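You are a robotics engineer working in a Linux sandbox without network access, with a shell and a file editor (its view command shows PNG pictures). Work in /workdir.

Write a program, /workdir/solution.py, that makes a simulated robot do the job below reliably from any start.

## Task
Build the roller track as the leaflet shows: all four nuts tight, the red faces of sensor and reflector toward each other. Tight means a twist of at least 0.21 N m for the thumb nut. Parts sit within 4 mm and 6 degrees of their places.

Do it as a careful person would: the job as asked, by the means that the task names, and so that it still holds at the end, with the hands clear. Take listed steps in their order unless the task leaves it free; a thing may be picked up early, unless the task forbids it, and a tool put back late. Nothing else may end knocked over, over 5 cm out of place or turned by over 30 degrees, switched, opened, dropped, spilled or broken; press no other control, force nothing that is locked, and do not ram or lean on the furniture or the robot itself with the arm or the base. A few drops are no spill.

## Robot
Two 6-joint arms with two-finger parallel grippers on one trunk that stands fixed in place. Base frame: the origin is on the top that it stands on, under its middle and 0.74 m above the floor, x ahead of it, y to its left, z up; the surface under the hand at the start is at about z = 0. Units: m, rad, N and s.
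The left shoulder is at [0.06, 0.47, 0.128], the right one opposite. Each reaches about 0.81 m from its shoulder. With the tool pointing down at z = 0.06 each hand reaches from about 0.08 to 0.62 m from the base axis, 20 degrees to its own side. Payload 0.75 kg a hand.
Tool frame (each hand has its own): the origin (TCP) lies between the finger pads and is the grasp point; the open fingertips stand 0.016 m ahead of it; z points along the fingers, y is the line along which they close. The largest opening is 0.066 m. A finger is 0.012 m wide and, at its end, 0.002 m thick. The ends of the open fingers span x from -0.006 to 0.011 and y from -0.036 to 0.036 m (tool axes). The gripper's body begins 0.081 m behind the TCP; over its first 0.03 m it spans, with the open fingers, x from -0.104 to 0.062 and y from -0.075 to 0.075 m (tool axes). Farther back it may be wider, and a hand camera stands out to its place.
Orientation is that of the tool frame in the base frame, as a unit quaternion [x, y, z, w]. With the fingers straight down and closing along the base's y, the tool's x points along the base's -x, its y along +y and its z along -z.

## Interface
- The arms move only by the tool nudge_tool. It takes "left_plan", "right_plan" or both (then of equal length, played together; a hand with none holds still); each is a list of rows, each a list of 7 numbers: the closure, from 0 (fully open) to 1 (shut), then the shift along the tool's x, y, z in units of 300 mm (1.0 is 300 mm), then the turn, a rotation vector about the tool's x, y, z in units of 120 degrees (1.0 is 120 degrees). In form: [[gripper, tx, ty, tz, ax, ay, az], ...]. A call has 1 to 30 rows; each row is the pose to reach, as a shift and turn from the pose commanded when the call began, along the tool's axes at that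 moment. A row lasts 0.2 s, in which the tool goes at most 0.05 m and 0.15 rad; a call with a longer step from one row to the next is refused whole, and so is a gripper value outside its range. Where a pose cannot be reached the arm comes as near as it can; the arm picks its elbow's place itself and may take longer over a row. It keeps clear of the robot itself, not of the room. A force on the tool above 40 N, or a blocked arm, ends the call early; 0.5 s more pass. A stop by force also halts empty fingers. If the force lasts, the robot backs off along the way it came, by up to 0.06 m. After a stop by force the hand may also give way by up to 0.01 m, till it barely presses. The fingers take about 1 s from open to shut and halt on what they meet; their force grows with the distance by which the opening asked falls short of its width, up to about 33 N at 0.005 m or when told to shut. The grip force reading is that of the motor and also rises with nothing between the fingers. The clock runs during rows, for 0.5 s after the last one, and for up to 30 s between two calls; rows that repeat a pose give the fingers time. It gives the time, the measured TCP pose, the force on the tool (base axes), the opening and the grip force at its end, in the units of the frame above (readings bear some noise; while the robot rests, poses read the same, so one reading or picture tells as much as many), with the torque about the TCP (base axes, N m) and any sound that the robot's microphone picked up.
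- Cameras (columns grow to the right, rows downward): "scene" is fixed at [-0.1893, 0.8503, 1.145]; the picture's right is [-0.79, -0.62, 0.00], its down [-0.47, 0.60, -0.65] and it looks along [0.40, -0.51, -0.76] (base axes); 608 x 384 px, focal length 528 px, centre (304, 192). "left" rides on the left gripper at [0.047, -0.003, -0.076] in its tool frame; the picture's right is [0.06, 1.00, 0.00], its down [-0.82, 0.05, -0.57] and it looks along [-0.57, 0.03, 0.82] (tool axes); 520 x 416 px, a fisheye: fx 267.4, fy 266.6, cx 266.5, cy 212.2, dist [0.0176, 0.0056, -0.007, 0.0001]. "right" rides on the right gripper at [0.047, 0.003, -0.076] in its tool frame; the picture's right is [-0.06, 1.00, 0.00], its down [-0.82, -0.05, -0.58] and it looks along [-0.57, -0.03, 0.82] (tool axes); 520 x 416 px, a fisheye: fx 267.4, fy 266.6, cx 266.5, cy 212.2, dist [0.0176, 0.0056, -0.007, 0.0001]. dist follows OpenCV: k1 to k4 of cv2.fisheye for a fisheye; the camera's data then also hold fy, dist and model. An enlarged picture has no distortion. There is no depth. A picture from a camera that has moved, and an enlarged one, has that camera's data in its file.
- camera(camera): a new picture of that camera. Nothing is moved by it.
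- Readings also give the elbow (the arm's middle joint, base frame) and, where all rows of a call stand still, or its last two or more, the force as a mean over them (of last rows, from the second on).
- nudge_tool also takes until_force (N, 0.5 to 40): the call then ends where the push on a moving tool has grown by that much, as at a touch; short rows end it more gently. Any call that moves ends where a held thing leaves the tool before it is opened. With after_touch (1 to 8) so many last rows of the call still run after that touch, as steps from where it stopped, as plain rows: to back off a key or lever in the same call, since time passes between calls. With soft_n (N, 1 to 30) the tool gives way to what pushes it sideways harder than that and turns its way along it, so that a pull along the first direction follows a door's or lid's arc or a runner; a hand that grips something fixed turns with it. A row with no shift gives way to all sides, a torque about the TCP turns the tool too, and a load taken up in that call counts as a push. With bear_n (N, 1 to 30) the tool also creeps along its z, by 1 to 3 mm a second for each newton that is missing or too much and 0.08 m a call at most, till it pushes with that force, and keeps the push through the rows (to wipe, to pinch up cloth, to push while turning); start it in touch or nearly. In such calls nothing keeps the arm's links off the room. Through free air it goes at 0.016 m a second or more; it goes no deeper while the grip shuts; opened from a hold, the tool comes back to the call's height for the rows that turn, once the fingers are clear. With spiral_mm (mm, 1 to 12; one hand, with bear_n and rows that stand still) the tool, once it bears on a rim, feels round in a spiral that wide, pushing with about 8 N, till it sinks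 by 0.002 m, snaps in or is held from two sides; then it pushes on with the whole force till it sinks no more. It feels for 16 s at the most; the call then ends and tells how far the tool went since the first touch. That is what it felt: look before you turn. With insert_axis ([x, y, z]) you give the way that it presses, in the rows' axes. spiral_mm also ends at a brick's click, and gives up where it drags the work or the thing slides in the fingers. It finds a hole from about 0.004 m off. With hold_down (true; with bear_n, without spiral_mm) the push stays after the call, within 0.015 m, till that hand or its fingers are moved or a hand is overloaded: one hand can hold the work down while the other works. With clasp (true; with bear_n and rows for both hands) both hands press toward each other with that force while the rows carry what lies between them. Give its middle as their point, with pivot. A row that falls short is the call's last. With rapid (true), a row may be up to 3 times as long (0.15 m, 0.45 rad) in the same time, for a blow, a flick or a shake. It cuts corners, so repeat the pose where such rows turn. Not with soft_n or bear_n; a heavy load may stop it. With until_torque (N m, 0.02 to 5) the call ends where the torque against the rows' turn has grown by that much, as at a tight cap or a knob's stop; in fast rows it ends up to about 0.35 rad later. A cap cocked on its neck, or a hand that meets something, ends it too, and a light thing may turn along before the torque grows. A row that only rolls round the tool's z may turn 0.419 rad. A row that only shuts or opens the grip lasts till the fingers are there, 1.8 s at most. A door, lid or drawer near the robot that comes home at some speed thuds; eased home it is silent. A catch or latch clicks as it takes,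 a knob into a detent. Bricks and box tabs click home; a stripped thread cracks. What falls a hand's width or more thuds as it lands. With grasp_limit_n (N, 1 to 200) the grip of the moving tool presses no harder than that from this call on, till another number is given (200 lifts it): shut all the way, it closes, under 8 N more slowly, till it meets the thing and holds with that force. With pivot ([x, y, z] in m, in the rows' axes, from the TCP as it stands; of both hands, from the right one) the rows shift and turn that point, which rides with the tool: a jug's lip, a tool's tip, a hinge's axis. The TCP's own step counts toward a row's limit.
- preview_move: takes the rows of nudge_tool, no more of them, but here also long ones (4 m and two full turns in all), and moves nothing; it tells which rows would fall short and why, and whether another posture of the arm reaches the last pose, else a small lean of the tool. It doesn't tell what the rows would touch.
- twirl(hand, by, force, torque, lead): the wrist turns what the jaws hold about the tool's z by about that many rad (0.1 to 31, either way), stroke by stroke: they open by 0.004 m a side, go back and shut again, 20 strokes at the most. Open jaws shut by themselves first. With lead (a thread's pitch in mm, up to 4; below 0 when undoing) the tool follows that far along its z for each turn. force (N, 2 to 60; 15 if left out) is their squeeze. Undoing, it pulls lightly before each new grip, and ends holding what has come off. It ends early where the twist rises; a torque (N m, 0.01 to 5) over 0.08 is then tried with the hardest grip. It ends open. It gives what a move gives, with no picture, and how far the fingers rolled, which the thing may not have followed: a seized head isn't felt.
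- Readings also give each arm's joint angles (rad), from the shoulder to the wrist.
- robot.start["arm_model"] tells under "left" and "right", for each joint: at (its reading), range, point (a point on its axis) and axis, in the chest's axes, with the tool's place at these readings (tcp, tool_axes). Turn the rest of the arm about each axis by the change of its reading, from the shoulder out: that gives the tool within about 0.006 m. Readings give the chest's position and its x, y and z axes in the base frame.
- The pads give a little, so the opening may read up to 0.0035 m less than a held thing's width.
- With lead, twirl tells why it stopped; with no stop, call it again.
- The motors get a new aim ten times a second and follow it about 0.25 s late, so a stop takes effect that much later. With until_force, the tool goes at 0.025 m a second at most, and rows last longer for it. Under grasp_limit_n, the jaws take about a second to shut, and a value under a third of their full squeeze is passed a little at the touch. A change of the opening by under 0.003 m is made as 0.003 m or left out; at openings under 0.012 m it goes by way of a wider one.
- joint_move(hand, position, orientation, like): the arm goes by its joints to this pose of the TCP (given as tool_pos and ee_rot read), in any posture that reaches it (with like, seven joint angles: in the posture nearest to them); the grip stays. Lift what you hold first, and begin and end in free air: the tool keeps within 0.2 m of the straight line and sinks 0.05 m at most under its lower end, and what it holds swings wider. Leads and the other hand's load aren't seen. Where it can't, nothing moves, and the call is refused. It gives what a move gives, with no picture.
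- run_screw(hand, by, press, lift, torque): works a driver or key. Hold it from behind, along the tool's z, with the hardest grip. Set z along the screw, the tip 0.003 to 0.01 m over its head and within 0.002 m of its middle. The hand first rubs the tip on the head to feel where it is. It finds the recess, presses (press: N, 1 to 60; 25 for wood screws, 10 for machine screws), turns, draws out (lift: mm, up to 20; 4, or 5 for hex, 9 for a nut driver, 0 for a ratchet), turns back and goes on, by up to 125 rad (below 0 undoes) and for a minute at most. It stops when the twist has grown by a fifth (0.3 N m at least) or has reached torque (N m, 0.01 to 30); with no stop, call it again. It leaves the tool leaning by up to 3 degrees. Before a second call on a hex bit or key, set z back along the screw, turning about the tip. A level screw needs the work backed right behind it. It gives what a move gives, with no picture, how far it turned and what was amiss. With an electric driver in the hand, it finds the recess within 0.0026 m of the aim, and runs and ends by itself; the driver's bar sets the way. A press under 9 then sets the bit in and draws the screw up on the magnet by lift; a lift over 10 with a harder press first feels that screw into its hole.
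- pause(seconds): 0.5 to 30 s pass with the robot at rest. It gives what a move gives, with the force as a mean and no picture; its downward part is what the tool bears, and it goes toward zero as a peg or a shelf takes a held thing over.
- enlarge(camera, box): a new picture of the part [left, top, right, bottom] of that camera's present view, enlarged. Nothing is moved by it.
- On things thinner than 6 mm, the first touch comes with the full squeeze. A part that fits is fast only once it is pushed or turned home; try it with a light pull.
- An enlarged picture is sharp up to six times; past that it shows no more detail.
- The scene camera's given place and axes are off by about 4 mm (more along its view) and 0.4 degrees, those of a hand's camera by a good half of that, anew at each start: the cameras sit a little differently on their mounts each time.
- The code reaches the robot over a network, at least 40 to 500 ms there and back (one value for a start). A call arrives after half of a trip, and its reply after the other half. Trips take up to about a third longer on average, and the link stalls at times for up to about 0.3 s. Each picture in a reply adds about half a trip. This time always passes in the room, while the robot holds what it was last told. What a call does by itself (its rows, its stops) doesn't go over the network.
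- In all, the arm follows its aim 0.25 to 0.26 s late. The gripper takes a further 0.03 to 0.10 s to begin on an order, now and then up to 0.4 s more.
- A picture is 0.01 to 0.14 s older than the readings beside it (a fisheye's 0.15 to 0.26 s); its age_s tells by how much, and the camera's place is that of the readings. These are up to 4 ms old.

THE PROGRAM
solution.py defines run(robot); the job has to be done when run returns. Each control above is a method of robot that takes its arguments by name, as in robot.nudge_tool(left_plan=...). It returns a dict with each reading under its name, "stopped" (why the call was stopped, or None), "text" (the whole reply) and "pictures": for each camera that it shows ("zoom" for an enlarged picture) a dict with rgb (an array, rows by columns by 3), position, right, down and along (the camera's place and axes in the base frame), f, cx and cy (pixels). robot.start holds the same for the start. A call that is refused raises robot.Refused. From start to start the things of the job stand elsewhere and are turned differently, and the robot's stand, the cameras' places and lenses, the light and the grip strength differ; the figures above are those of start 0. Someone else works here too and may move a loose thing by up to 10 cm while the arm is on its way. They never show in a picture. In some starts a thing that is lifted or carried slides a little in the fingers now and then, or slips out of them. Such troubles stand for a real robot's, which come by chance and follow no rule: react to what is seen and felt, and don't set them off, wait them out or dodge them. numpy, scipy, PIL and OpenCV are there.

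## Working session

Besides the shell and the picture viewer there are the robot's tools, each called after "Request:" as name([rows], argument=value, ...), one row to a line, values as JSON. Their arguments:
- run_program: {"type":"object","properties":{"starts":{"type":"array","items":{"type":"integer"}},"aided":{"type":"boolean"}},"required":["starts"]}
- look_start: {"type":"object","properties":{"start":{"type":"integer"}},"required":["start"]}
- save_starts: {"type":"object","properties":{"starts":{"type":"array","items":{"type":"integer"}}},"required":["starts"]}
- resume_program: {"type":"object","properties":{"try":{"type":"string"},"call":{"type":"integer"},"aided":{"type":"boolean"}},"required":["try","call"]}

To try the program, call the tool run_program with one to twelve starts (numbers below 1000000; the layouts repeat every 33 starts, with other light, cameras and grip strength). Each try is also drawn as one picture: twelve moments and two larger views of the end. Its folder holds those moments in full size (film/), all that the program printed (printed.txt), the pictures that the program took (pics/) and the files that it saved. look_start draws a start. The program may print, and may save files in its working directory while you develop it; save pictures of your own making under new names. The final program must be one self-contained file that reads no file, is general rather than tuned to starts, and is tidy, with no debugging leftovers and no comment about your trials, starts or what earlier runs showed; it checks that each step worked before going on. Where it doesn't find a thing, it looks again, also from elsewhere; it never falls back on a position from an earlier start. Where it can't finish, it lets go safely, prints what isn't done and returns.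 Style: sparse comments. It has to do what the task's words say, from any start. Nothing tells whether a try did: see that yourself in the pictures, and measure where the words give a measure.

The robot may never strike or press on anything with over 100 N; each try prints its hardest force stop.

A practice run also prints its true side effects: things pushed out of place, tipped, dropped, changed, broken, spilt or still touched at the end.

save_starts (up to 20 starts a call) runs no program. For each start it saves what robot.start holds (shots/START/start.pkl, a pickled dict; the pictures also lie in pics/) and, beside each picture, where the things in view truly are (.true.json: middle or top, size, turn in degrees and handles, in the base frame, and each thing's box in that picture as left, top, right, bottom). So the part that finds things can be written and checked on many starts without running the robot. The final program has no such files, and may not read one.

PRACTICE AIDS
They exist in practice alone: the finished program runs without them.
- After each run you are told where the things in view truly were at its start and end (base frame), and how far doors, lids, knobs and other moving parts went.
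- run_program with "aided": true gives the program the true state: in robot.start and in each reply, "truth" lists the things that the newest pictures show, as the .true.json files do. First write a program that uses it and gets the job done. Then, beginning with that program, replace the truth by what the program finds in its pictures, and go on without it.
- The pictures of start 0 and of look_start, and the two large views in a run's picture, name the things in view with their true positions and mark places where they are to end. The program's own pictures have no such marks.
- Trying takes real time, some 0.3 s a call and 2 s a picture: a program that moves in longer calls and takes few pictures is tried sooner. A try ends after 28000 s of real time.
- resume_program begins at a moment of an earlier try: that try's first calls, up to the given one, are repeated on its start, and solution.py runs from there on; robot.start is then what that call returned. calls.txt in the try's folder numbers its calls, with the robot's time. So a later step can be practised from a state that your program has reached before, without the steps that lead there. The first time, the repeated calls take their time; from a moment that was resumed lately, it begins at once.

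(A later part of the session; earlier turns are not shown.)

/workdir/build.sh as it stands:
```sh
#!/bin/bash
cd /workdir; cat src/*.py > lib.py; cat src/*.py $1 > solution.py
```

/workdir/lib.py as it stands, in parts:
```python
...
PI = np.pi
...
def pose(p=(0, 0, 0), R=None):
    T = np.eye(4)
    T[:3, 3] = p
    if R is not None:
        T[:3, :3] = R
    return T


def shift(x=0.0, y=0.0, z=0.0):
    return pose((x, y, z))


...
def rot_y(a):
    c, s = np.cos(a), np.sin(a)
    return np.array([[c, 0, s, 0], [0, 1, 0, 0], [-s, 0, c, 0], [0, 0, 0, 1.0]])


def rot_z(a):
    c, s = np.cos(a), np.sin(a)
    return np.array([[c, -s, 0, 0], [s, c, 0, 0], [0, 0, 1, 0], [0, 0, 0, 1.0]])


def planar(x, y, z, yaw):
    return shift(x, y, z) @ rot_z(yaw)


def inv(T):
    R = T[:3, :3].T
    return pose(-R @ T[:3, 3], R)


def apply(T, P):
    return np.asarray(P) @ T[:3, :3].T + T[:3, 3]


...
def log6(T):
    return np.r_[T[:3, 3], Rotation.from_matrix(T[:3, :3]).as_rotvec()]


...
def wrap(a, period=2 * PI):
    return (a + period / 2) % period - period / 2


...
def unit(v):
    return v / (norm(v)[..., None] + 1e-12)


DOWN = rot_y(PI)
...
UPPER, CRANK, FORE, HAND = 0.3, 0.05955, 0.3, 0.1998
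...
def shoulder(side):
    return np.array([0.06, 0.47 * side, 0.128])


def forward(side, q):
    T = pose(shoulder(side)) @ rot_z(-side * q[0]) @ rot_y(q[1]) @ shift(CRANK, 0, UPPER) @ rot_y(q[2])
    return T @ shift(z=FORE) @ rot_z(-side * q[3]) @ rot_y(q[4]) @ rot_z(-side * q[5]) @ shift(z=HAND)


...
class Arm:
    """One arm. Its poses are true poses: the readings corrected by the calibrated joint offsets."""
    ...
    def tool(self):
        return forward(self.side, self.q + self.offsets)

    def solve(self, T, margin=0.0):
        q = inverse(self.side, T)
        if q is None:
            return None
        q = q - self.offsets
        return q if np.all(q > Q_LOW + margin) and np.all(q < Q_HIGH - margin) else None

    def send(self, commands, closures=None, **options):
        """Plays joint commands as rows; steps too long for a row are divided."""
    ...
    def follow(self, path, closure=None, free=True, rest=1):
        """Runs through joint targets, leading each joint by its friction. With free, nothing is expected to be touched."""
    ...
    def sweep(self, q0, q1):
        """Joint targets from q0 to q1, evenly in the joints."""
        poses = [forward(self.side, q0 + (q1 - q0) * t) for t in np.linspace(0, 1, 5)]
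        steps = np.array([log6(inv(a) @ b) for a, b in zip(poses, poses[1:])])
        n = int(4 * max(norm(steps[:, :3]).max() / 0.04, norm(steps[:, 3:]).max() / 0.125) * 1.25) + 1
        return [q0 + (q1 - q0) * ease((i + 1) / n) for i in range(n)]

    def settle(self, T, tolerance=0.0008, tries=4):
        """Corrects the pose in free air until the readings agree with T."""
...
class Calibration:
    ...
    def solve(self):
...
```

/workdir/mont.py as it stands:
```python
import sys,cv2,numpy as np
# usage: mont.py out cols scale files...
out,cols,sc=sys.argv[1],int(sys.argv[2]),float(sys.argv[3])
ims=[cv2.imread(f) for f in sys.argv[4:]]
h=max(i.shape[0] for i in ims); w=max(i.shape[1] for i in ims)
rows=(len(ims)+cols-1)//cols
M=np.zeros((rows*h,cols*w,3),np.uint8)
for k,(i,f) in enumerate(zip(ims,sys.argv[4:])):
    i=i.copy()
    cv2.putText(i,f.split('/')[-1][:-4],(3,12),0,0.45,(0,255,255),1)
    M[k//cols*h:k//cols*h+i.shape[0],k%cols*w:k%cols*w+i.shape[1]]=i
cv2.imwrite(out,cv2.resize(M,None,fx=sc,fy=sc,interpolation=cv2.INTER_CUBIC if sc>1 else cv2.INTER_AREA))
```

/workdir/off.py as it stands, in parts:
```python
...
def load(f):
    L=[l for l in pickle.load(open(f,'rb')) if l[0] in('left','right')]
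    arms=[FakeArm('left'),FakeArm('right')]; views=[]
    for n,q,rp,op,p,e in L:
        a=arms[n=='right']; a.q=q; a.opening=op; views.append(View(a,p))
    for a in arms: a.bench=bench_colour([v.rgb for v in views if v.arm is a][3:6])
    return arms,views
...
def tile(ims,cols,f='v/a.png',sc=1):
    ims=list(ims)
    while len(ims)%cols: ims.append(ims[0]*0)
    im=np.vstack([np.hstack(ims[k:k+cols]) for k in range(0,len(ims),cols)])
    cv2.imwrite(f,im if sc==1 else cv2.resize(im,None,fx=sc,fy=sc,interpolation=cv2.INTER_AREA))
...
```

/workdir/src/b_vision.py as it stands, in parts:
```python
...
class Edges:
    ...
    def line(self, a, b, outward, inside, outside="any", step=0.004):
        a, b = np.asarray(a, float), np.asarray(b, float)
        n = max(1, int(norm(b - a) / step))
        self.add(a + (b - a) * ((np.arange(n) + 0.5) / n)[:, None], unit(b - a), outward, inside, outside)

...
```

Request:
run_program(starts=[0,2,3,4,7,8,9,10,12,13,15,16])

```text
start 0: the program ran to its end; ended at 89 s after 55 calls; force stops 0; side effects: none; picture: runs/013_start0/film.png
truly, at the start (base frame, m): slotted rail middle [0.329, 0.251, 0.02], turned 0.0 degrees; guide strip middle [0.36, 0.35, 0.008], turned 2.0 degrees; slotted rail middle [0.344, 0.286, 0.02], turned 1.0 degrees; guide strip middle [0.323, 0.411, 0.008], turned 6.0 degrees; plain roller middle [0.26, -0.35, 0.024], turned -96.0 degrees; plain roller middle [0.377, -0.509, 0.014], turned 81.0 degrees; plain roller middle [0.105, 0.031, 0.014], turned 171.0 degrees; brake roller middle [0.271, -0.254, 0.024], turned -96.0 degrees; plain roller middle [0.266, -0.302, 0.024], turned -96.0 degrees; light sensor middle [0.492, 0.506, 0.038], turned 142.0 degrees; reflector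 middle [0.491, 0.144, 0.038], turned 67.0 degrees; end stop middle [0.316, 0.468, 0.031], turned 98.0 degrees; thumb nut middle [0.441, -0.34, 0.009], turned -122.0 degrees; thumb nut middle [0.437, -0.201, 0.009], turned 154.0 degrees; thumb nut middle [0.48, -0.417, 0.009], turned 19.0 degrees; roller cradle middle [0.266, -0.302, 0.014], turned -96.0 degrees
truly, at the end (base frame, m): slotted rail middle [0.329, 0.251, 0.02], turned 0.0 degrees; guide strip middle [0.36, 0.35, 0.008], turned 2.0 degrees; slotted rail middle [0.344, 0.286, 0.02], turned 1.0 degrees; guide strip middle [0.323, 0.411, 0.008], turned 6.0 degrees; plain roller middle [0.26, -0.35, 0.024], turned -96.0 degrees; plain roller middle [0.377, -0.509, 0.014], turned 81.0 degrees; plain roller middle [0.105, 0.031, 0.014], turned 171.0 degrees; brake roller middle [0.271, -0.254, 0.024], turned -96.0 degrees; plain roller middle [0.266, -0.302, 0.024], turned -96.0 degrees; light sensor middle [0.492, 0.506, 0.038], turned 142.0 degrees; end stop middle [0.316, 0.468, 0.031], turned 98.0 degrees; thumb nut middle [0.441, -0.34, 0.009], turned -122.0 degrees; thumb nut middle [0.437, -0.201, 0.009], turned 154.0 degrees; thumb nut middle [0.48, -0.417, 0.009], turned 19.0 degrees; thumb nut middle [0.561, -0.423, 0.009], turned -162.0 degrees; lip balm tub middle [0.284, 0.578, 0.042], turned -99.0 degrees
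[ 0.356  0.055 -1.56 ] 16 28

start 2: the program ran to its end; ended at 83 s after 55 calls; force stops 0; side effects: none; picture: runs/013_start2/film.png
truly, at the start (base frame, m): slotted rail middle [0.387, 0.307, 0.02], turned 1.0 degrees; guide strip middle [0.359, 0.39, 0.008], turned 1.0 degrees; slotted rail middle [0.418, 0.349, 0.02], turned 0.0 degrees; guide strip middle [0.347, 0.446, 0.008], turned -5.0 degrees; plain roller middle [0.371, 0.037, 0.026], turned -48.0 degrees; plain roller middle [0.297, -0.393, 0.024], turned -98.0 degrees; plain roller middle [0.237, -0.118, 0.025], turned -69.0 degrees; brake roller middle [0.316, -0.251, 0.024], turned -98.0 degrees; plain roller middle [0.31, -0.298, 0.024], turned -98.0 degrees; light sensor middle [0.324, 0.509, 0.038], turned 146.0 degrees; reflector middle [0.619, 0.411, 0.038], turned 106.0 degrees; end stop middle [0.376, 0.562, 0.031], turned 92.0 degrees; thumb nut middle [0.526, -0.409, 0.009], turned -160.0 degrees; thumb nut middle [0.609, -0.251, 0.009], turned -8.0 degrees; thumb nut middle [0.475, -0.22, 0.009], turned -11.0 degrees; thumb nut middle [0.552, -0.311, 0.009], turned 107.0 degrees
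truly, at the end (base frame, m): slotted rail middle [0.387, 0.307, 0.02], turned 1.0 degrees; guide strip middle [0.359, 0.39, 0.008], turned 1.0 degrees; slotted rail middle [0.418, 0.349, 0.02], turned 0.0 degrees; guide strip middle [0.347, 0.446, 0.008], turned -5.0 degrees; plain roller middle [0.371, 0.037, 0.026], turned -48.0 degrees; plain roller middle [0.297, -0.393, 0.024], turned -98.0 degrees; plain roller middle [0.237, -0.118, 0.025], turned -69.0 degrees; brake roller middle [0.316, -0.251, 0.024], turned -98.0 degrees; plain roller middle [0.31, -0.298, 0.024], turned -98.0 degrees; light sensor middle [0.324, 0.509, 0.038], turned 146.0 degrees; reflector middle [0.619, 0.411, 0.038], turned 106.0 degrees; end stop middle [0.376, 0.562, 0.031], turned 92.0 degrees; thumb nut middle [0.526, -0.409, 0.009], turned -160.0 degrees; thumb nut middle [0.609, -0.251, 0.009], turned -8.0 degrees; thumb nut middle [0.475, -0.22, 0.009], turned -11.0 degrees; thumb nut middle [0.552, -0.311, 0.009], turned 107.0 degrees
stopped stopped in row 7 (right hand): the arm was blocked (upper arm on something outside); the commanded pose is now the measured one
[ 0.349  0.093 -1.586] 16 28

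start 3: the program ran to its end; ended at 95 s after 55 calls; force stops 0; side effects: none; picture: runs/013_start3/film.png
truly, at the start (base frame, m): slotted rail middle [0.22, -0.011, 0.02], turned 94.0 degrees; guide strip middle [0.38, 0.249, 0.008], turned 0.0 degrees; slotted rail middle [0.38, 0.197, 0.02], turned 0.0 degrees; guide strip middle [0.38, 0.301, 0.008], turned 0.0 degrees; plain roller middle [0.351, -0.343, 0.02], turned -52.0 degrees; plain roller middle [0.299, -0.593, 0.017], turned -32.0 degrees; plain roller middle [0.339, -0.156, 0.026], turned -39.0 degrees; brake roller middle [0.542, -0.522, 0.014], turned -172.0 degrees; plain roller middle [0.333, -0.428, 0.024], turned -90.0 degrees; light sensor middle [0.471, 0.16, 0.038], turned -18.0 degrees; reflector middle [0.37, 0.339, 0.038], turned 178.0 degrees; end stop middle [0.559, 0.429, 0.031], turned 61.0 degrees; thumb nut middle [0.477, -0.027, 0.009], turned 25.0 degrees; thumb nut middle [0.479, -0.331, 0.009], turned -15.0 degrees; thumb nut middle [0.478, -0.19, 0.009], turned 53.0 degrees; thumb nut middle [0.537, -0.334, 0.009], turned -66.0 degrees
truly, at the end (base frame, m): slotted rail middle [0.22, -0.011, 0.02], turned 94.0 degrees; guide strip middle [0.38, 0.249, 0.008], turned 0.0 degrees; slotted rail middle [0.38, 0.197, 0.02], turned 0.0 degrees; guide strip middle [0.38, 0.301, 0.008], turned 0.0 degrees; plain roller middle [0.351, -0.343, 0.02], turned -52.0 degrees; plain roller middle [0.299, -0.593, 0.017], turned -32.0 degrees; plain roller middle [0.339, -0.156, 0.026], turned -39.0 degrees; brake roller middle [0.542, -0.522, 0.014], turned -172.0 degrees; plain roller middle [0.333, -0.428, 0.024], turned -90.0 degrees; light sensor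 middle [0.471, 0.16, 0.038], turned -18.0 degrees; reflector middle [0.37, 0.339, 0.038], turned 178.0 degrees; end stop middle [0.559, 0.429, 0.031], turned 61.0 degrees; thumb nut middle [0.477, -0.027, 0.009], turned 25.0 degrees; thumb nut middle [0.479, -0.331, 0.009], turned -15.0 degrees; thumb nut middle [0.478, -0.19, 0.009], turned 53.0 degrees; thumb nut middle [0.537, -0.334, 0.009], turned -66.0 degrees
[ 0.353 -0.051 -1.57 ] 16 28

start 4: the program ran to its end; ended at 81 s after 55 calls; force stops 0; side effects: none; picture: runs/013_start4/film.png
truly, at the start (base frame, m): slotted rail middle [0.255, 0.174, 0.02], turned -4.0 degrees; guide strip middle [0.209, 0.274, 0.008], turned -8.0 degrees; slotted rail middle [0.505, 0.455, 0.02], turned 3.0 degrees; guide strip middle [0.519, 0.311, 0.008], turned -11.0 degrees; plain roller middle [0.339, -0.054, 0.026], turned -114.0 degrees; plain roller middle [0.298, -0.46, 0.024], turned -90.0 degrees; plain roller middle [0.199, 0.007, 0.026], turned -9.0 degrees; brake roller middle [0.299, -0.316, 0.024], turned -90.0 degrees; plain roller middle [0.58, -0.518, 0.014], turned -21.0 degrees; light sensor middle [0.282, 0.373, 0.038], turned 9.0 degrees; reflector middle [0.489, 0.23, 0.038], turned 153.0 degrees; end stop middle [0.53, 0.395, 0.031], turned 71.0 degrees; thumb nut middle [0.528, -0.319, 0.009], turned -94.0 degrees; thumb nut middle [0.397, -0.577, 0.009], turned 142.0 degrees; thumb nut middle [0.315, -0.58, 0.009], turned 27.0 degrees; thumb nut middle [0.48, -0.406, 0.009], turned 53.0 degrees
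truly, at the end (base frame, m): slotted rail middle [0.255, 0.174, 0.02], turned -4.0 degrees; guide strip middle [0.209, 0.274, 0.008], turned -8.0 degrees; slotted rail middle [0.505, 0.455, 0.02], turned 3.0 degrees; guide strip middle [0.519, 0.311, 0.008], turned -11.0 degrees; plain roller middle [0.339, -0.054, 0.026], turned -114.0 degrees; plain roller middle [0.298, -0.46, 0.024], turned -90.0 degrees; plain roller middle [0.199, 0.007, 0.026], turned -9.0 degrees; brake roller middle [0.299, -0.316, 0.024], turned -90.0 degrees; plain roller middle [0.58, -0.518, 0.014], turned -21.0 degrees; light sensor middle [0.282, 0.373, 0.038], turned 9.0 degrees; reflector middle [0.489, 0.23, 0.038], turned 153.0 degrees; end stop middle [0.53, 0.395, 0.031], turned 71.0 degrees; thumb nut middle [0.528, -0.319, 0.009], turned -94.0 degrees; thumb nut middle [0.315, -0.58, 0.009], turned 27.0 degrees; thumb nut middle [0.48, -0.406, 0.009], turned 53.0 degrees; lip balm tub middle [0.234, 0.528, 0.042], turned -99.0 degrees
[ 0.301 -0.004 -1.579] 15 28

start 7: the program ran to its end; ended at 95 s after 55 calls; force stops 0; side effects: none; picture: runs/013_start7/film.png
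truly, at the start (base frame, m): slotted rail middle [0.346, 0.017, 0.02], turned -3.0 degrees; guide strip middle [0.377, 0.144, 0.008], turned 5.0 degrees; slotted rail middle [0.273, 0.087, 0.02], turned 3.0 degrees; guide strip middle [0.352, 0.227, 0.008], turned 4.0 degrees; plain roller middle [0.327, -0.555, 0.024], turned -93.0 degrees; plain roller middle [0.617, -0.621, 0.014], turned 16.0 degrees; plain roller middle [0.288, -0.183, 0.026], turned -133.0 degrees; brake roller middle [0.332, -0.459, 0.024], turned -93.0 degrees; plain roller middle [0.329, -0.507, 0.024], turned -93.0 degrees; light sensor middle [0.476, -0.124, 0.038], turned 141.0 degrees; reflector middle [0.637, 0.087, 0.038], turned -22.0 degrees; end stop middle [0.122, 0.261, 0.031], turned -17.0 degrees; thumb nut middle [0.486, -0.632, 0.009], turned -41.0 degrees; thumb nut middle [0.131, -0.295, 0.009], turned -83.0 degrees; thumb nut middle [0.508, -0.701, 0.009], turned -5.0 degrees; thumb nut middle [0.473, -0.526, 0.009], turned -80.0 degrees
truly, at the end (base frame, m): slotted rail middle [0.346, 0.017, 0.02], turned -3.0 degrees; guide strip middle [0.377, 0.144, 0.008], turned 5.0 degrees; slotted rail middle [0.273, 0.087, 0.02], turned 3.0 degrees; guide strip middle [0.352, 0.227, 0.008], turned 4.0 degrees; plain roller middle [0.327, -0.555, 0.024], turned -93.0 degrees; plain roller middle [0.617, -0.621, 0.014], turned 16.0 degrees; plain roller middle [0.288, -0.183, 0.026], turned -133.0 degrees; brake roller middle [0.332, -0.459, 0.024], turned -93.0 degrees; plain roller middle [0.329, -0.507, 0.024], turned -93.0 degrees; light sensor middle [0.476, -0.124, 0.038], turned 141.0 degrees; reflector middle [0.637, 0.087, 0.038], turned -22.0 degrees; end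 stop middle [0.122, 0.261, 0.031], turned -17.0 degrees; thumb nut middle [0.486, -0.632, 0.009], turned -41.0 degrees; thumb nut middle [0.131, -0.295, 0.009], turned -83.0 degrees; thumb nut middle [0.508, -0.701, 0.009], turned -5.0 degrees; thumb nut middle [0.473, -0.526, 0.009], turned -80.0 degrees
[ 0.348 -0.155 -1.577] 15 28

start 8: the program ran to its end; ended at 101 s after 55 calls; force stops 0; side effects: none; picture: runs/013_start8/film.png
truly, at the start (base frame, m): slotted rail middle [0.403, 0.252, 0.02], turned 178.0 degrees; guide strip middle [0.403, 0.358, 0.008], turned -1.0 degrees; slotted rail middle [0.372, 0.303, 0.02], turned 0.0 degrees; guide strip middle [0.382, 0.413, 0.008], turned 4.0 degrees; plain roller middle [0.305, -0.364, 0.024], turned -94.0 degrees; plain roller middle [0.302, -0.411, 0.024], turned -94.0 degrees; plain roller middle [0.331, -0.047, 0.026], turned 167.0 degrees; brake roller middle [0.334, -0.23, 0.02], turned 124.0 degrees; plain roller middle [0.328, -0.52, 0.014], turned -128.0 degrees; light sensor middle [0.492, 0.47, 0.038], turned 133.0 degrees; reflector middle [0.505, 0.546, 0.038], turned -76.0 degrees; end stop middle [0.223, 0.472, 0.031], turned -78.0 degrees; thumb nut middle [0.538, -0.268, 0.009], turned -65.0 degrees; thumb nut middle [0.634, -0.268, 0.009], turned -71.0 degrees; thumb nut middle [0.464, -0.267, 0.009], turned -20.0 degrees; thumb nut middle [0.471, -0.441, 0.009], turned -106.0 degrees
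truly, at the end (base frame, m): slotted rail middle [0.403, 0.252, 0.02], turned 178.0 degrees; guide strip middle [0.403, 0.358, 0.008], turned -1.0 degrees; slotted rail middle [0.372, 0.303, 0.02], turned 0.0 degrees; guide strip middle [0.382, 0.413, 0.008], turned 4.0 degrees; plain roller middle [0.305, -0.364, 0.024], turned -94.0 degrees; plain roller middle [0.302, -0.411, 0.024], turned -94.0 degrees; plain roller middle [0.331, -0.047, 0.026], turned 167.0 degrees; brake roller middle [0.334, -0.23, 0.02], turned 124.0 degrees; plain roller middle [0.328, -0.52, 0.014], turned -128.0 degrees; light sensor middle [0.492, 0.47, 0.038], turned 133.0 degrees; reflector middle [0.505, 0.546, 0.038], turned -76.0 degrees; end stop middle [0.223, 0.472, 0.031], turned -78.0 degrees; thumb nut middle [0.538, -0.268, 0.009], turned -65.0 degrees; thumb nut middle [0.634, -0.268, 0.009], turned -71.0 degrees; thumb nut middle [0.464, -0.267, 0.009], turned -20.0 degrees; thumb nut middle [0.471, -0.441, 0.009], turned -106.0 degrees
[ 0.351  0.049 -1.565] 16 28

start 9: the program ran to its end; ended at 93 s after 55 calls; force stops 0; side effects: none; picture: runs/013_start9/film.png
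truly, at the start (base frame, m): slotted rail middle [0.124, -0.219, 0.02], turned 52.0 degrees; guide strip middle [0.326, 0.045, 0.008], turned 3.0 degrees; slotted rail middle [0.412, -0.005, 0.02], turned -2.0 degrees; guide strip middle [0.382, 0.096, 0.008], turned 0.0 degrees; plain roller middle [0.333, -0.676, 0.024], turned -90.0 degrees; plain roller middle [0.333, -0.724, 0.024], turned -90.0 degrees; plain roller middle [0.333, -0.532, 0.024], turned -90.0 degrees; brake roller middle [0.333, -0.58, 0.024], turned -90.0 degrees; plain roller middle [0.373, -0.418, 0.026], turned 146.0 degrees; light sensor middle [0.379, 0.152, 0.038], turned 14.0 degrees; reflector middle [0.698, 0.056, 0.038], turned 49.0 degrees; end stop middle [0.128, 0.159, 0.031], turned -122.0 degrees; thumb nut middle [0.206, -0.398, 0.009], turned -106.0 degrees; thumb nut middle [0.417, -0.809, 0.009], turned 62.0 degrees; thumb nut middle [0.556, -0.705, 0.009], turned -124.0 degrees; thumb nut middle [0.492, -0.605, 0.009], turned -99.0 degrees
truly, at the end (base frame, m): slotted rail middle [0.124, -0.219, 0.02], turned 52.0 degrees; guide strip middle [0.326, 0.045, 0.008], turned 3.0 degrees; slotted rail middle [0.412, -0.005, 0.02], turned -2.0 degrees; guide strip middle [0.382, 0.096, 0.008], turned 0.0 degrees; plain roller middle [0.333, -0.676, 0.024], turned -90.0 degrees; plain roller middle [0.333, -0.724, 0.024], turned -90.0 degrees; plain roller middle [0.333, -0.532, 0.024], turned -90.0 degrees; brake roller middle [0.333, -0.58, 0.024], turned -90.0 degrees; plain roller middle [0.373, -0.418, 0.026], turned 146.0 degrees; light sensor middle [0.379, 0.152, 0.038], turned 14.0 degrees; reflector middle [0.698, 0.056, 0.038], turned 49.0 degrees; end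 stop middle [0.128, 0.159, 0.031], turned -122.0 degrees; thumb nut middle [0.206, -0.398, 0.009], turned -106.0 degrees; thumb nut middle [0.417, -0.809, 0.009], turned 62.0 degrees; thumb nut middle [0.556, -0.705, 0.009], turned -124.0 degrees; thumb nut middle [0.492, -0.605, 0.009], turned -99.0 degrees
[ 0.356 -0.253 -1.565] 15 28

start 10: the program ran to its end; ended at 90 s after 55 calls; force stops 0; side effects: none; picture: runs/013_start10/film.png
truly, at the start (base frame, m): slotted rail middle [0.297, 0.198, 0.02], turned 2.0 degrees; guide strip middle [0.39, 0.313, 0.008], turned 2.0 degrees; slotted rail middle [0.308, 0.249, 0.02], turned -1.0 degrees; guide strip middle [0.433, 0.356, 0.008], turned 1.0 degrees; plain roller middle [0.613, -0.383, 0.014], turned -150.0 degrees; plain roller middle [0.273, -0.501, 0.024], turned -85.0 degrees; plain roller middle [0.256, -0.31, 0.024], turned -85.0 degrees; brake roller middle [0.351, -0.091, 0.026], turned -50.0 degrees; plain roller middle [0.264, -0.406, 0.024], turned -85.0 degrees; light sensor middle [0.102, 0.293, 0.038], turned 102.0 degrees; reflector middle [0.629, 0.22, 0.038], turned -176.0 degrees; end stop middle [0.326, 0.406, 0.031], turned -87.0 degrees; thumb nut middle [0.294, -0.597, 0.009], turned -162.0 degrees; thumb nut middle [0.471, -0.128, 0.009], turned -129.0 degrees; thumb nut middle [0.458, -0.402, 0.009], turned 36.0 degrees; thumb nut middle [0.497, -0.521, 0.009], turned -24.0 degrees
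truly, at the end (base frame, m): slotted rail middle [0.297, 0.198, 0.02], turned 2.0 degrees; guide strip middle [0.39, 0.313, 0.008], turned 2.0 degrees; slotted rail middle [0.308, 0.249, 0.02], turned -1.0 degrees; guide strip middle [0.433, 0.356, 0.008], turned 1.0 degrees; plain roller middle [0.613, -0.383, 0.014], turned -150.0 degrees; plain roller middle [0.273, -0.501, 0.024], turned -85.0 degrees; plain roller middle [0.256, -0.31, 0.024], turned -85.0 degrees; brake roller middle [0.351, -0.091, 0.026], turned -50.0 degrees; plain roller middle [0.264, -0.406, 0.024], turned -85.0 degrees; light sensor middle [0.102, 0.293, 0.038], turned 102.0 degrees; reflector middle [0.629, 0.22, 0.038], turned -176.0 degrees; end stop middle [0.326, 0.406, 0.031], turned -87.0 degrees; thumb nut middle [0.294, -0.597, 0.009], turned -162.0 degrees; thumb nut middle [0.471, -0.128, 0.009], turned -129.0 degrees; thumb nut middle [0.458, -0.402, 0.009], turned 36.0 degrees; thumb nut middle [0.497, -0.521, 0.009], turned -24.0 degrees
[ 0.346 -0.003 -1.565] 16 28

start 12: the program ran to its end; ended at 96 s after 55 calls; force stops 0; side effects: none; picture: runs/013_start12/film.png
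truly, at the start (base frame, m): slotted rail middle [0.32, 0.223, 0.02], turned -5.0 degrees; guide strip middle [0.35, 0.351, 0.008], turned 2.0 degrees; slotted rail middle [0.42, 0.308, 0.02], turned 1.0 degrees; guide strip middle [0.382, 0.399, 0.008], turned -1.0 degrees; plain roller middle [0.344, -0.409, 0.024], turned -90.0 degrees; plain roller middle [0.344, -0.457, 0.024], turned -90.0 degrees; plain roller middle [0.345, -0.265, 0.024], turned -90.0 degrees; brake roller middle [0.344, -0.313, 0.024], turned -90.0 degrees; plain roller middle [0.335, -0.072, 0.026], turned 149.0 degrees; light sensor middle [0.56, 0.382, 0.038], turned 79.0 degrees; reflector middle [0.218, 0.377, 0.038], turned -138.0 degrees; end stop middle [0.382, 0.458, 0.031], turned 74.0 degrees; thumb nut middle [0.473, -0.276, 0.009], turned -178.0 degrees; thumb nut middle [0.203, -0.523, 0.009], turned -110.0 degrees; leaflet middle [0.608, -0.071, 0.133], turned -91.0 degrees; roller cradle middle [0.344, -0.361, 0.014], turned -90.0 degrees
truly, at the end (base frame, m): slotted rail middle [0.32, 0.223, 0.02], turned -5.0 degrees; guide strip middle [0.35, 0.351, 0.008], turned 2.0 degrees; slotted rail middle [0.42, 0.308, 0.02], turned 1.0 degrees; guide strip middle [0.382, 0.399, 0.008], turned -1.0 degrees; plain roller middle [0.344, -0.409, 0.024], turned -90.0 degrees; plain roller middle [0.344, -0.457, 0.024], turned -90.0 degrees; plain roller middle [0.345, -0.265, 0.024], turned -90.0 degrees; brake roller middle [0.344, -0.313, 0.024], turned -90.0 degrees; plain roller middle [0.335, -0.072, 0.026], turned 149.0 degrees; light sensor middle [0.56, 0.382, 0.038], turned 79.0 degrees; reflector middle [0.218, 0.377, 0.038], turned -138.0 degrees; end stop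 middle [0.382, 0.458, 0.031], turned 74.0 degrees; thumb nut middle [0.473, -0.276, 0.009], turned -178.0 degrees; thumb nut middle [0.594, -0.325, 0.009], turned 118.0 degrees; thumb nut middle [0.535, -0.436, 0.009], turned 73.0 degrees; thumb nut middle [0.203, -0.523, 0.009], turned -110.0 degrees
[ 0.352  0.042 -1.583] 16 28

start 13: the program ran to its end; ended at 82 s after 55 calls; force stops 0; side effects: none; picture: runs/013_start13/film.png
truly, at the start (base frame, m): slotted rail middle [0.309, 0.222, 0.02], turned -4.0 degrees; guide strip middle [0.375, 0.354, 0.008], turned -2.0 degrees; slotted rail middle [0.306, 0.298, 0.02], turned -3.0 degrees; guide strip middle [0.651, 0.384, 0.008], turned 106.0 degrees; plain roller middle [0.314, -0.074, 0.026], turned 148.0 degrees; plain roller middle [0.333, -0.435, 0.024], turned -98.0 degrees; plain roller middle [0.359, -0.245, 0.024], turned -98.0 degrees; brake roller middle [0.352, -0.292, 0.024], turned -98.0 degrees; plain roller middle [0.278, -0.531, 0.014], turned 95.0 degrees; light sensor middle [0.425, 0.493, 0.038], turned 75.0 degrees; reflector middle [0.492, 0.16, 0.038], turned -111.0 degrees; end stop middle [0.305, 0.453, 0.031], turned -161.0 degrees; thumb nut middle [0.639, -0.251, 0.009], turned 174.0 degrees; thumb nut middle [0.498, -0.274, 0.009], turned 115.0 degrees; thumb nut middle [0.645, -0.314, 0.009], turned -169.0 degrees; thumb nut middle [0.53, -0.477, 0.009], turned -71.0 degrees
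truly, at the end (base frame, m): slotted rail middle [0.309, 0.222, 0.02], turned -4.0 degrees; guide strip middle [0.375, 0.354, 0.008], turned -2.0 degrees; slotted rail middle [0.306, 0.298, 0.02], turned -3.0 degrees; guide strip middle [0.651, 0.384, 0.008], turned 106.0 degrees; plain roller middle [0.314, -0.074, 0.026], turned 148.0 degrees; plain roller middle [0.333, -0.435, 0.024], turned -98.0 degrees; plain roller middle [0.359, -0.245, 0.024], turned -98.0 degrees; brake roller middle [0.352, -0.292, 0.024], turned -98.0 degrees; plain roller middle [0.278, -0.531, 0.014], turned 95.0 degrees; light sensor middle [0.425, 0.493, 0.038], turned 75.0 degrees; reflector middle [0.492, 0.16, 0.038], turned -111.0 degrees; end stop middle [0.305, 0.453, 0.031], turned -161.0 degrees; thumb nut middle [0.639, -0.251, 0.009], turned 174.0 degrees; thumb nut middle [0.498, -0.274, 0.009], turned 115.0 degrees; thumb nut middle [0.645, -0.314, 0.009], turned -169.0 degrees; thumb nut middle [0.53, -0.477, 0.009], turned -71.0 degrees
[ 0.342  0.045 -1.568] 16 28

start 15: the program ran to its end; ended at 88 s after 55 calls; force stops 0; side effects: none; picture: runs/013_start15/film.png
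truly, at the start (base frame, m): slotted rail middle [0.327, 0.233, 0.02], turned 2.0 degrees; guide strip middle [0.34, 0.333, 0.008], turned 0.0 degrees; slotted rail middle [0.317, 0.291, 0.02], turned 3.0 degrees; guide strip middle [0.328, 0.393, 0.008], turned 3.0 degrees; plain roller middle [0.285, -0.37, 0.024], turned -101.0 degrees; plain roller middle [0.277, -0.417, 0.024], turned -101.0 degrees; plain roller middle [0.45, 0.08, 0.026], turned -32.0 degrees; brake roller middle [0.305, -0.542, 0.014], turned -83.0 degrees; plain roller middle [0.294, -0.323, 0.024], turned -101.0 degrees; light sensor middle [0.524, 0.547, 0.038], turned 154.0 degrees; reflector middle [0.532, 0.471, 0.038], turned -60.0 degrees; end stop middle [0.275, 0.477, 0.031], turned -119.0 degrees; thumb nut middle [0.474, -0.115, 0.009], turned -5.0 degrees; thumb nut middle [0.537, -0.292, 0.009], turned -12.0 degrees; thumb nut middle [0.474, -0.47, 0.009], turned -125.0 degrees; thumb nut middle [0.595, -0.464, 0.009], turned -67.0 degrees
truly, at the end (base frame, m): slotted rail middle [0.327, 0.233, 0.02], turned 2.0 degrees; guide strip middle [0.34, 0.333, 0.008], turned 0.0 degrees; slotted rail middle [0.317, 0.291, 0.02], turned 3.0 degrees; guide strip middle [0.328, 0.393, 0.008], turned 3.0 degrees; plain roller middle [0.285, -0.37, 0.024], turned -101.0 degrees; plain roller middle [0.277, -0.417, 0.024], turned -101.0 degrees; plain roller middle [0.45, 0.08, 0.026], turned -32.0 degrees; brake roller middle [0.305, -0.542, 0.014], turned -83.0 degrees; plain roller middle [0.294, -0.323, 0.024], turned -101.0 degrees; light sensor middle [0.524, 0.547, 0.038], turned 154.0 degrees; reflector middle [0.532, 0.471, 0.038], turned -60.0 degrees; end stop middle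 [0.275, 0.477, 0.031], turned -119.0 degrees; thumb nut middle [0.474, -0.115, 0.009], turned -5.0 degrees; thumb nut middle [0.537, -0.292, 0.009], turned -12.0 degrees; thumb nut middle [0.474, -0.47, 0.009], turned -125.0 degrees; thumb nut middle [0.595, -0.464, 0.009], turned -67.0 degrees
[ 0.344  0.049 -1.563] 16 28

start 16: the program ran to its end; ended at 80 s after 55 calls; force stops 0; side effects: none; picture: runs/013_start16/film.png
truly, at the start (base frame, m): slotted rail middle [0.307, 0.13, 0.02], turned -10.0 degrees; guide strip middle [0.322, 0.247, 0.008], turned 5.0 degrees; slotted rail middle [0.33, 0.197, 0.02], turned 0.0 degrees; guide strip middle [0.286, 0.303, 0.008], turned -3.0 degrees; plain roller middle [0.279, -0.461, 0.024], turned -78.0 degrees; plain roller middle [0.289, -0.508, 0.024], turned -78.0 degrees; plain roller middle [0.274, -0.186, 0.026], turned -43.0 degrees; brake roller middle [0.389, -0.621, 0.014], turned 68.0 degrees; plain roller middle [0.269, -0.414, 0.024], turned -78.0 degrees; light sensor middle [0.517, 0.193, 0.038], turned -180.0 degrees; reflector middle [0.462, 0.353, 0.038], turned -104.0 degrees; end stop middle [0.275, 0.373, 0.031], turned -69.0 degrees; thumb nut middle [0.423, -0.165, 0.009], turned -173.0 degrees; thumb nut middle [0.47, -0.359, 0.009], turned -175.0 degrees; thumb nut middle [0.469, -0.453, 0.009], turned -72.0 degrees; thumb nut middle [0.234, -0.599, 0.009], turned -103.0 degrees
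truly, at the end (base frame, m): slotted rail middle [0.307, 0.13, 0.02], turned -10.0 degrees; guide strip middle [0.322, 0.247, 0.008], turned 5.0 degrees; slotted rail middle [0.33, 0.197, 0.02], turned 0.0 degrees; guide strip middle [0.286, 0.303, 0.008], turned -3.0 degrees; plain roller middle [0.279, -0.461, 0.024], turned -78.0 degrees; plain roller middle [0.289, -0.508, 0.024], turned -78.0 degrees; plain roller middle [0.274, -0.186, 0.026], turned -43.0 degrees; brake roller middle [0.389, -0.621, 0.014], turned 68.0 degrees; plain roller middle [0.269, -0.414, 0.024], turned -78.0 degrees; light sensor middle [0.517, 0.193, 0.038], turned -180.0 degrees; reflector middle [0.462, 0.353, 0.038], turned -104.0 degrees; end stop middle [0.275, 0.373, 0.031], turned -69.0 degrees; thumb nut middle [0.423, -0.165, 0.009], turned -173.0 degrees; thumb nut middle [0.47, -0.359, 0.009], turned -175.0 degrees; thumb nut middle [0.469, -0.453, 0.009], turned -72.0 degrees; thumb nut middle [0.234, -0.599, 0.009], turned -103.0 degrees
[ 0.298 -0.055 -1.568] 16 28
```

```bash
cd /workdir
python3 - <<'E'
from off import *
L=pickle.load(open('runs/013_start2/log.pkl','rb'))
np.set_printoptions(precision=2)
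for n,q,tag,op,p,e in L:
    if n=='right':
        T=forward(-1,q); el=(pose(shoulder(-1))@rot_z(q[0])@rot_y(q[1])@shift(0,0,UPPER))[:3,3]; print(tag,T[:3,3],q,el)
E
python3 mont.py v/a.png 3 0.9 runs/013_start2/film/0[789]* runs/013_start2/film/1*; python3 -c "
import pickle;d=pickle.load(open('/workdir/shots/2/start.pkl','rb'));print(d['pictures']['scene']['position'])"
```

```text
start [ 0.28 -0.08  0.27] [1.06 0.35 0.96 0.   1.85 1.05] [ 0.11 -0.38  0.41]
first [ 0.31 -0.14  0.27] [0.92 0.21 1.17 0.   1.77 0.93] [ 0.1  -0.42  0.42]
cal [ 0.32 -0.03  0.2 ] [ 1.    0.45  1.03  0.09  1.51 -0.53] [ 0.13 -0.36  0.4 ]
cal [ 0.37 -0.03  0.14] [ 0.96  0.67  0.86  0.01  1.58 -1.28] [ 0.17 -0.32  0.36]
cal [0.28 0.01 0.14] [1.14 0.62 0.94 0.02 1.54 0.38] [ 0.13 -0.31  0.37]
cal [0.3  0.02 0.15] [1.11 0.73 0.71 0.01 1.67 1.67] [ 0.15 -0.29  0.35]
cal [ 0.23 -0.03  0.2 ] [1.13 0.44 1.06 0.18 1.69 1.18] [ 0.11 -0.36  0.4 ]
cal [ 0.33 -0.01  0.17] [ 1.13  0.43  1.2  -0.24  1.23  0.86] [ 0.11 -0.36  0.4 ]
survey [ 0.18 -0.07  0.27] [1.28 0.2  1.16 0.01 1.74 1.32] [ 0.08 -0.41  0.42]
survey [ 0.35 -0.1   0.27] [0.9  0.43 0.83 0.02 1.86 0.93] [ 0.14 -0.37  0.4 ]
survey [ 0.46 -0.16  0.29] [ 0.7   0.53  0.58 -0.11  1.85  0.69] [ 0.18 -0.37  0.39]
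survey [ 0.49 -0.32  0.29] [ 0.35  0.28  0.99 -0.03  1.71  0.37] [ 0.14 -0.44  0.42]
survey [ 0.35 -0.32  0.28] [ 0.47 -0.11  1.52  0.01  1.7   0.49] [ 0.03 -0.48  0.43]
survey [ 0.23 -0.32  0.28] [ 0.74 -0.44  1.82  0.01  1.74  0.79] [-0.03 -0.56  0.4 ]
[-0.0902  0.0931  1.4896]
```

View /workdir/v/a.png

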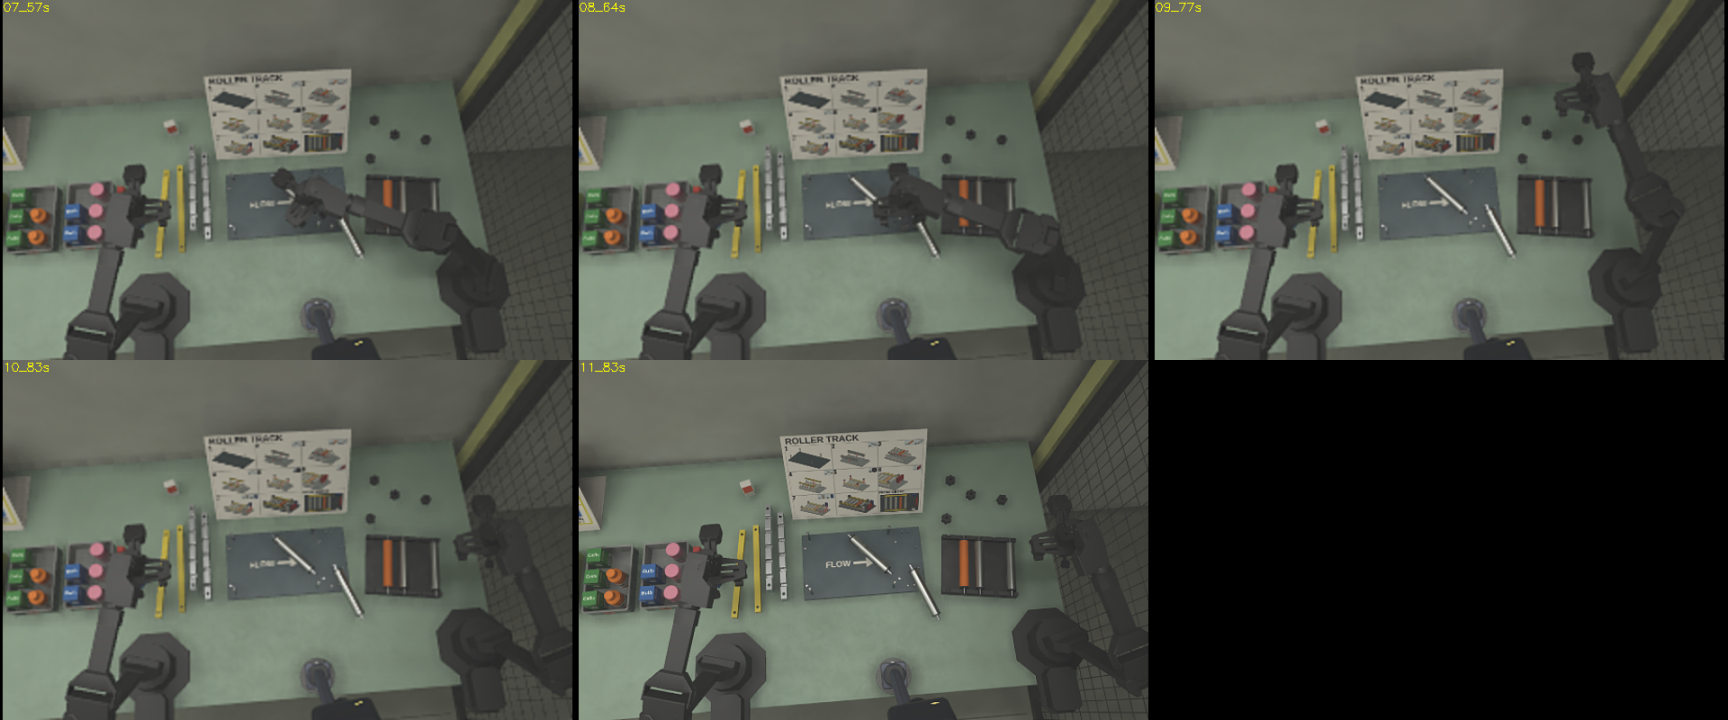

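```bash
cd /workdir
cat > exp4.py <<'E'
import pickle
def hover(x, y, z, yaw=0.0, tilt=0.0):
    return planar(x, y, z, yaw) @ DOWN @ rot_y(-tilt)
TIP=np.array([.004,0,.016])
def run(robot):
    out=[]
    a=Arm(robot,'left')
    a.offsets=OFF
    cam=robot.start['pictures']['scene']
    def px(P):
        Q=P-cam['position']; return np.array([Q@cam['right'],Q@cam['down']])/(Q@cam['along'])*cam['f']+[cam['cx'],cam['cy']]
    def go(T,cl=None): 
        st=a.follow(a.sweep(a.q,a.solve(T)),closure=cl,rest=2)
        if st: print(st)
    def zoom(P,h):
        c=np.clip(px(P),h,[608-h,384-h]); robot.enlarge(camera='scene',box=[int(c[0]-h),int(c[1]-h),int(c[0]+h),int(c[1]+h)])
    for name,x,y,yaw,ztip,w,hs in (('stop',.316,.357,71+90,.035,.02,[(0,60)]),('sensor',.497,.369,-102,.045,.022,[(0,45)]),('refl',.403,.379,-139,.045,.022,[(0,45)]),('strip',.372,.287,-1,.003,.018,[(.12,35),(0,150)]),('rail',.354,.154,0,.022,.018,[(.12,35),(0,150)])):
        yaw=wrap(np.radians(yaw)+.5,PI)-.5
        G=hover(x,y,ztip,yaw)@shift(*-TIP)
        go(shift(z=.12)@G,1-(w+.016)/.066)
        a.follow(a.line(shift(z=.04)@G)); a.settle(shift(z=.04)@G)
        robot.camera(camera='left')
        a.follow(a.line(G,.012)); a.settle(G); f0=a.force
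        e=log6(inv(G)@a.tool)
        a.send([a.command]*2,[1,1]); op=a.opening
        a.follow(a.line(shift(z=.12)@G,.02))
        print(name,'err',np.round(e*1000,1),'open',op,a.opening,f0,a.force)
        robot.camera(camera='left')
        z=unit(np.array([-.15,.9,-.1])); xx=unit(np.cross([0,0,1.],z)) ; xx=xx
        best=None
        for sg in (1,-1):
            T=pose((.38,.45,.2),np.array([sg*xx,np.cross(z,sg*xx),z]).T); q=a.solve(T)
            if q is not None and (best is None or abs(q[5]-a.q[5])<abs(best[0][5]-a.q[5])): best=(q,T)
        go(shift(z=.2)@G); go(best[1]); print(np.round(a.q,2))
        for d,h in hs:
            sg=1 if a.tool[0,0]<0 else -1
            zoom(apply(a.tool,[d*sg,0,.016+ztip]),h)
        robot.camera(camera='left')
        go(shift(z=.2)@G); a.follow(a.line(shift(z=.02)@G)); a.settle(shift(z=.02)@G); a.follow(a.line(G,.008))
        cl=1-(w+.016)/.066
        a.send([a.command]*3,[cl]*3); a.follow(a.line(shift(z=.12)@G))
E
python3 - <<'E'
import pickle,sys
sys.path.insert(0,'/workdir')
from off import *
arms,views,C=pickle.load(open('v/cal.pkl','rb'))[6]
open('exp4.py','a').write('OFF=np.array(%r)\n'%arms[0].offsets.tolist())
E
./build.sh exp4.py
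```

```text
(no output)
```

Request:
run_program(starts=[6])

```text
start 6: the program ran to its end; ended at 192 s after 124 calls; force stops 2, the hardest at 50 N; side effects: none; picture: runs/014_start6/film.png
truly, at the start (base frame, m): slotted rail middle [0.354, 0.154, 0.02], turned 0.0 degrees; guide strip middle [0.402, 0.242, 0.008], turned 1.0 degrees; slotted rail middle [0.444, 0.203, 0.02], turned -179.0 degrees; guide strip middle [0.372, 0.287, 0.008], turned -1.0 degrees; plain roller middle [0.3, -0.452, 0.024], turned -93.0 degrees; plain roller middle [0.232, -0.615, 0.014], turned 82.0 degrees; plain roller middle [0.595, -0.376, 0.014], turned -87.0 degrees; brake roller middle [0.305, -0.356, 0.024], turned -93.0 degrees; plain roller middle [0.302, -0.404, 0.024], turned -93.0 degrees; light sensor middle [0.497, 0.369, 0.038], turned -102.0 degrees; reflector middle [0.403, 0.379, 0.038], turned -139.0 degrees; end stop middle [0.316, 0.357, 0.031], turned 71.0 degrees; thumb nut middle [0.607, -0.469, 0.009], turned -127.0 degrees; thumb nut middle [0.477, -0.222, 0.009], turned -97.0 degrees; thumb nut middle [0.507, -0.441, 0.009], turned -5.0 degrees; roller cradle middle [0.302, -0.404, 0.014], turned -93.0 degrees
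truly, at the end (base frame, m): slotted rail middle [0.355, 0.153, 0.02], turned 0.0 degrees; guide strip middle [0.402, 0.242, 0.008], turned 1.0 degrees; slotted rail middle [0.444, 0.203, 0.02], turned -179.0 degrees; guide strip middle [0.373, 0.287, 0.008], turned -1.0 degrees; plain roller middle [0.3, -0.452, 0.024], turned -93.0 degrees; plain roller middle [0.232, -0.615, 0.014], turned 82.0 degrees; plain roller middle [0.595, -0.376, 0.014], turned -87.0 degrees; brake roller middle [0.305, -0.356, 0.024], turned -93.0 degrees; plain roller middle [0.302, -0.404, 0.024], turned -93.0 degrees; light sensor middle [0.499, 0.368, 0.038], turned -102.0 degrees; reflector middle [0.406, 0.378, 0.038], turned -139.0 degrees; end stop middle [0.324, 0.356, 0.031], turned 70.0 degrees; thumb nut middle [0.607, -0.469, 0.009], turned -127.0 degrees; thumb nut middle [0.477, -0.222, 0.009], turned -97.0 degrees; thumb nut middle [0.507, -0.441, 0.009], turned -5.0 degrees; lip balm tub middle [0.35, 0.478, 0.042], turned -90.0 degrees
stop err [-1.   0.7  0.2 -0.1  0.8 -1.2] open 0.0196 0.0196 [-2.7  2.4  0.2] [ 2.1 -2.1 -7.1]
[ 0.57  0.37  1.79 -1.07  2.06  0.8 ]
sensor err [ 0.5 -0.3  1.2  5.9 -2.5  3.9] open 0.0211 0.0211 [-11.9   2.5  -0.6] [ 1.4 -0.6 -6.7]
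[ 0.57  0.37  1.78 -1.07  2.05 -2.34]
refl err [ 0.7 -0.2  0.9 -0.   3.9  3.7] open 0.0211 0.0211 [ 0.6  0.4 -5.3] [ 2.5 -0.1 -6.9]
[ 0.57  0.37  1.79 -1.07  2.05  0.8 ]
strip err [-0.1  0.   0.9 -2.2  6.2 -1.7] open 0.0173 0.0173 [-8.6  4.6  0.5] [-0.2 -0.5 -7.5]
[ 0.57  0.36  1.79 -1.07  2.05  0.8 ]
rail err [-0.2 -0.5 -1.2  3.9 -1.1  0.3] open 0.0178 0.0178 [0.7 0.2 2.1] [  2.4  -2.3 -10.6]
[ 0.58  0.36  1.79 -1.05  2.05  0.8 ]
```

```bash
cd /workdir && ls runs/014_start6/pics/*.png | xargs -n1 basename | tr '\n' ' '; grep -i -n stop runs/014_start6/calls.txt | head; python3 - <<'E'
import glob,cv2,numpy as np
from off import tile
f=sorted(glob.glob('runs/014_start6/pics/*.png'))
z=[x for x in f if 'zoom' in x]
tile([cv2.resize(cv2.imread(x),(440,440),interpolation=cv2.INTER_AREA) for x in z],4)
l=[x for x in f if 'left' in x][1:]
tile([cv2.imread(l[3*k+j]) for j in (0,1) for k in range(5)],5,'v/b.png',.72)
E
```

```text
000_left.png 000_right.png 000_scene.png 003_left.png 013_left.png 017_zoom.png 018_left.png 038_left.png 044_left.png 048_zoom.png 049_left.png 070_left.png 078_left.png 082_zoom.png 083_left.png 103_left.png 109_left.png 113_zoom.png 114_zoom.png 115_left.png 127_left.png 135_left.png 138_zoom.png 139_zoom.png 140_left.png 
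```

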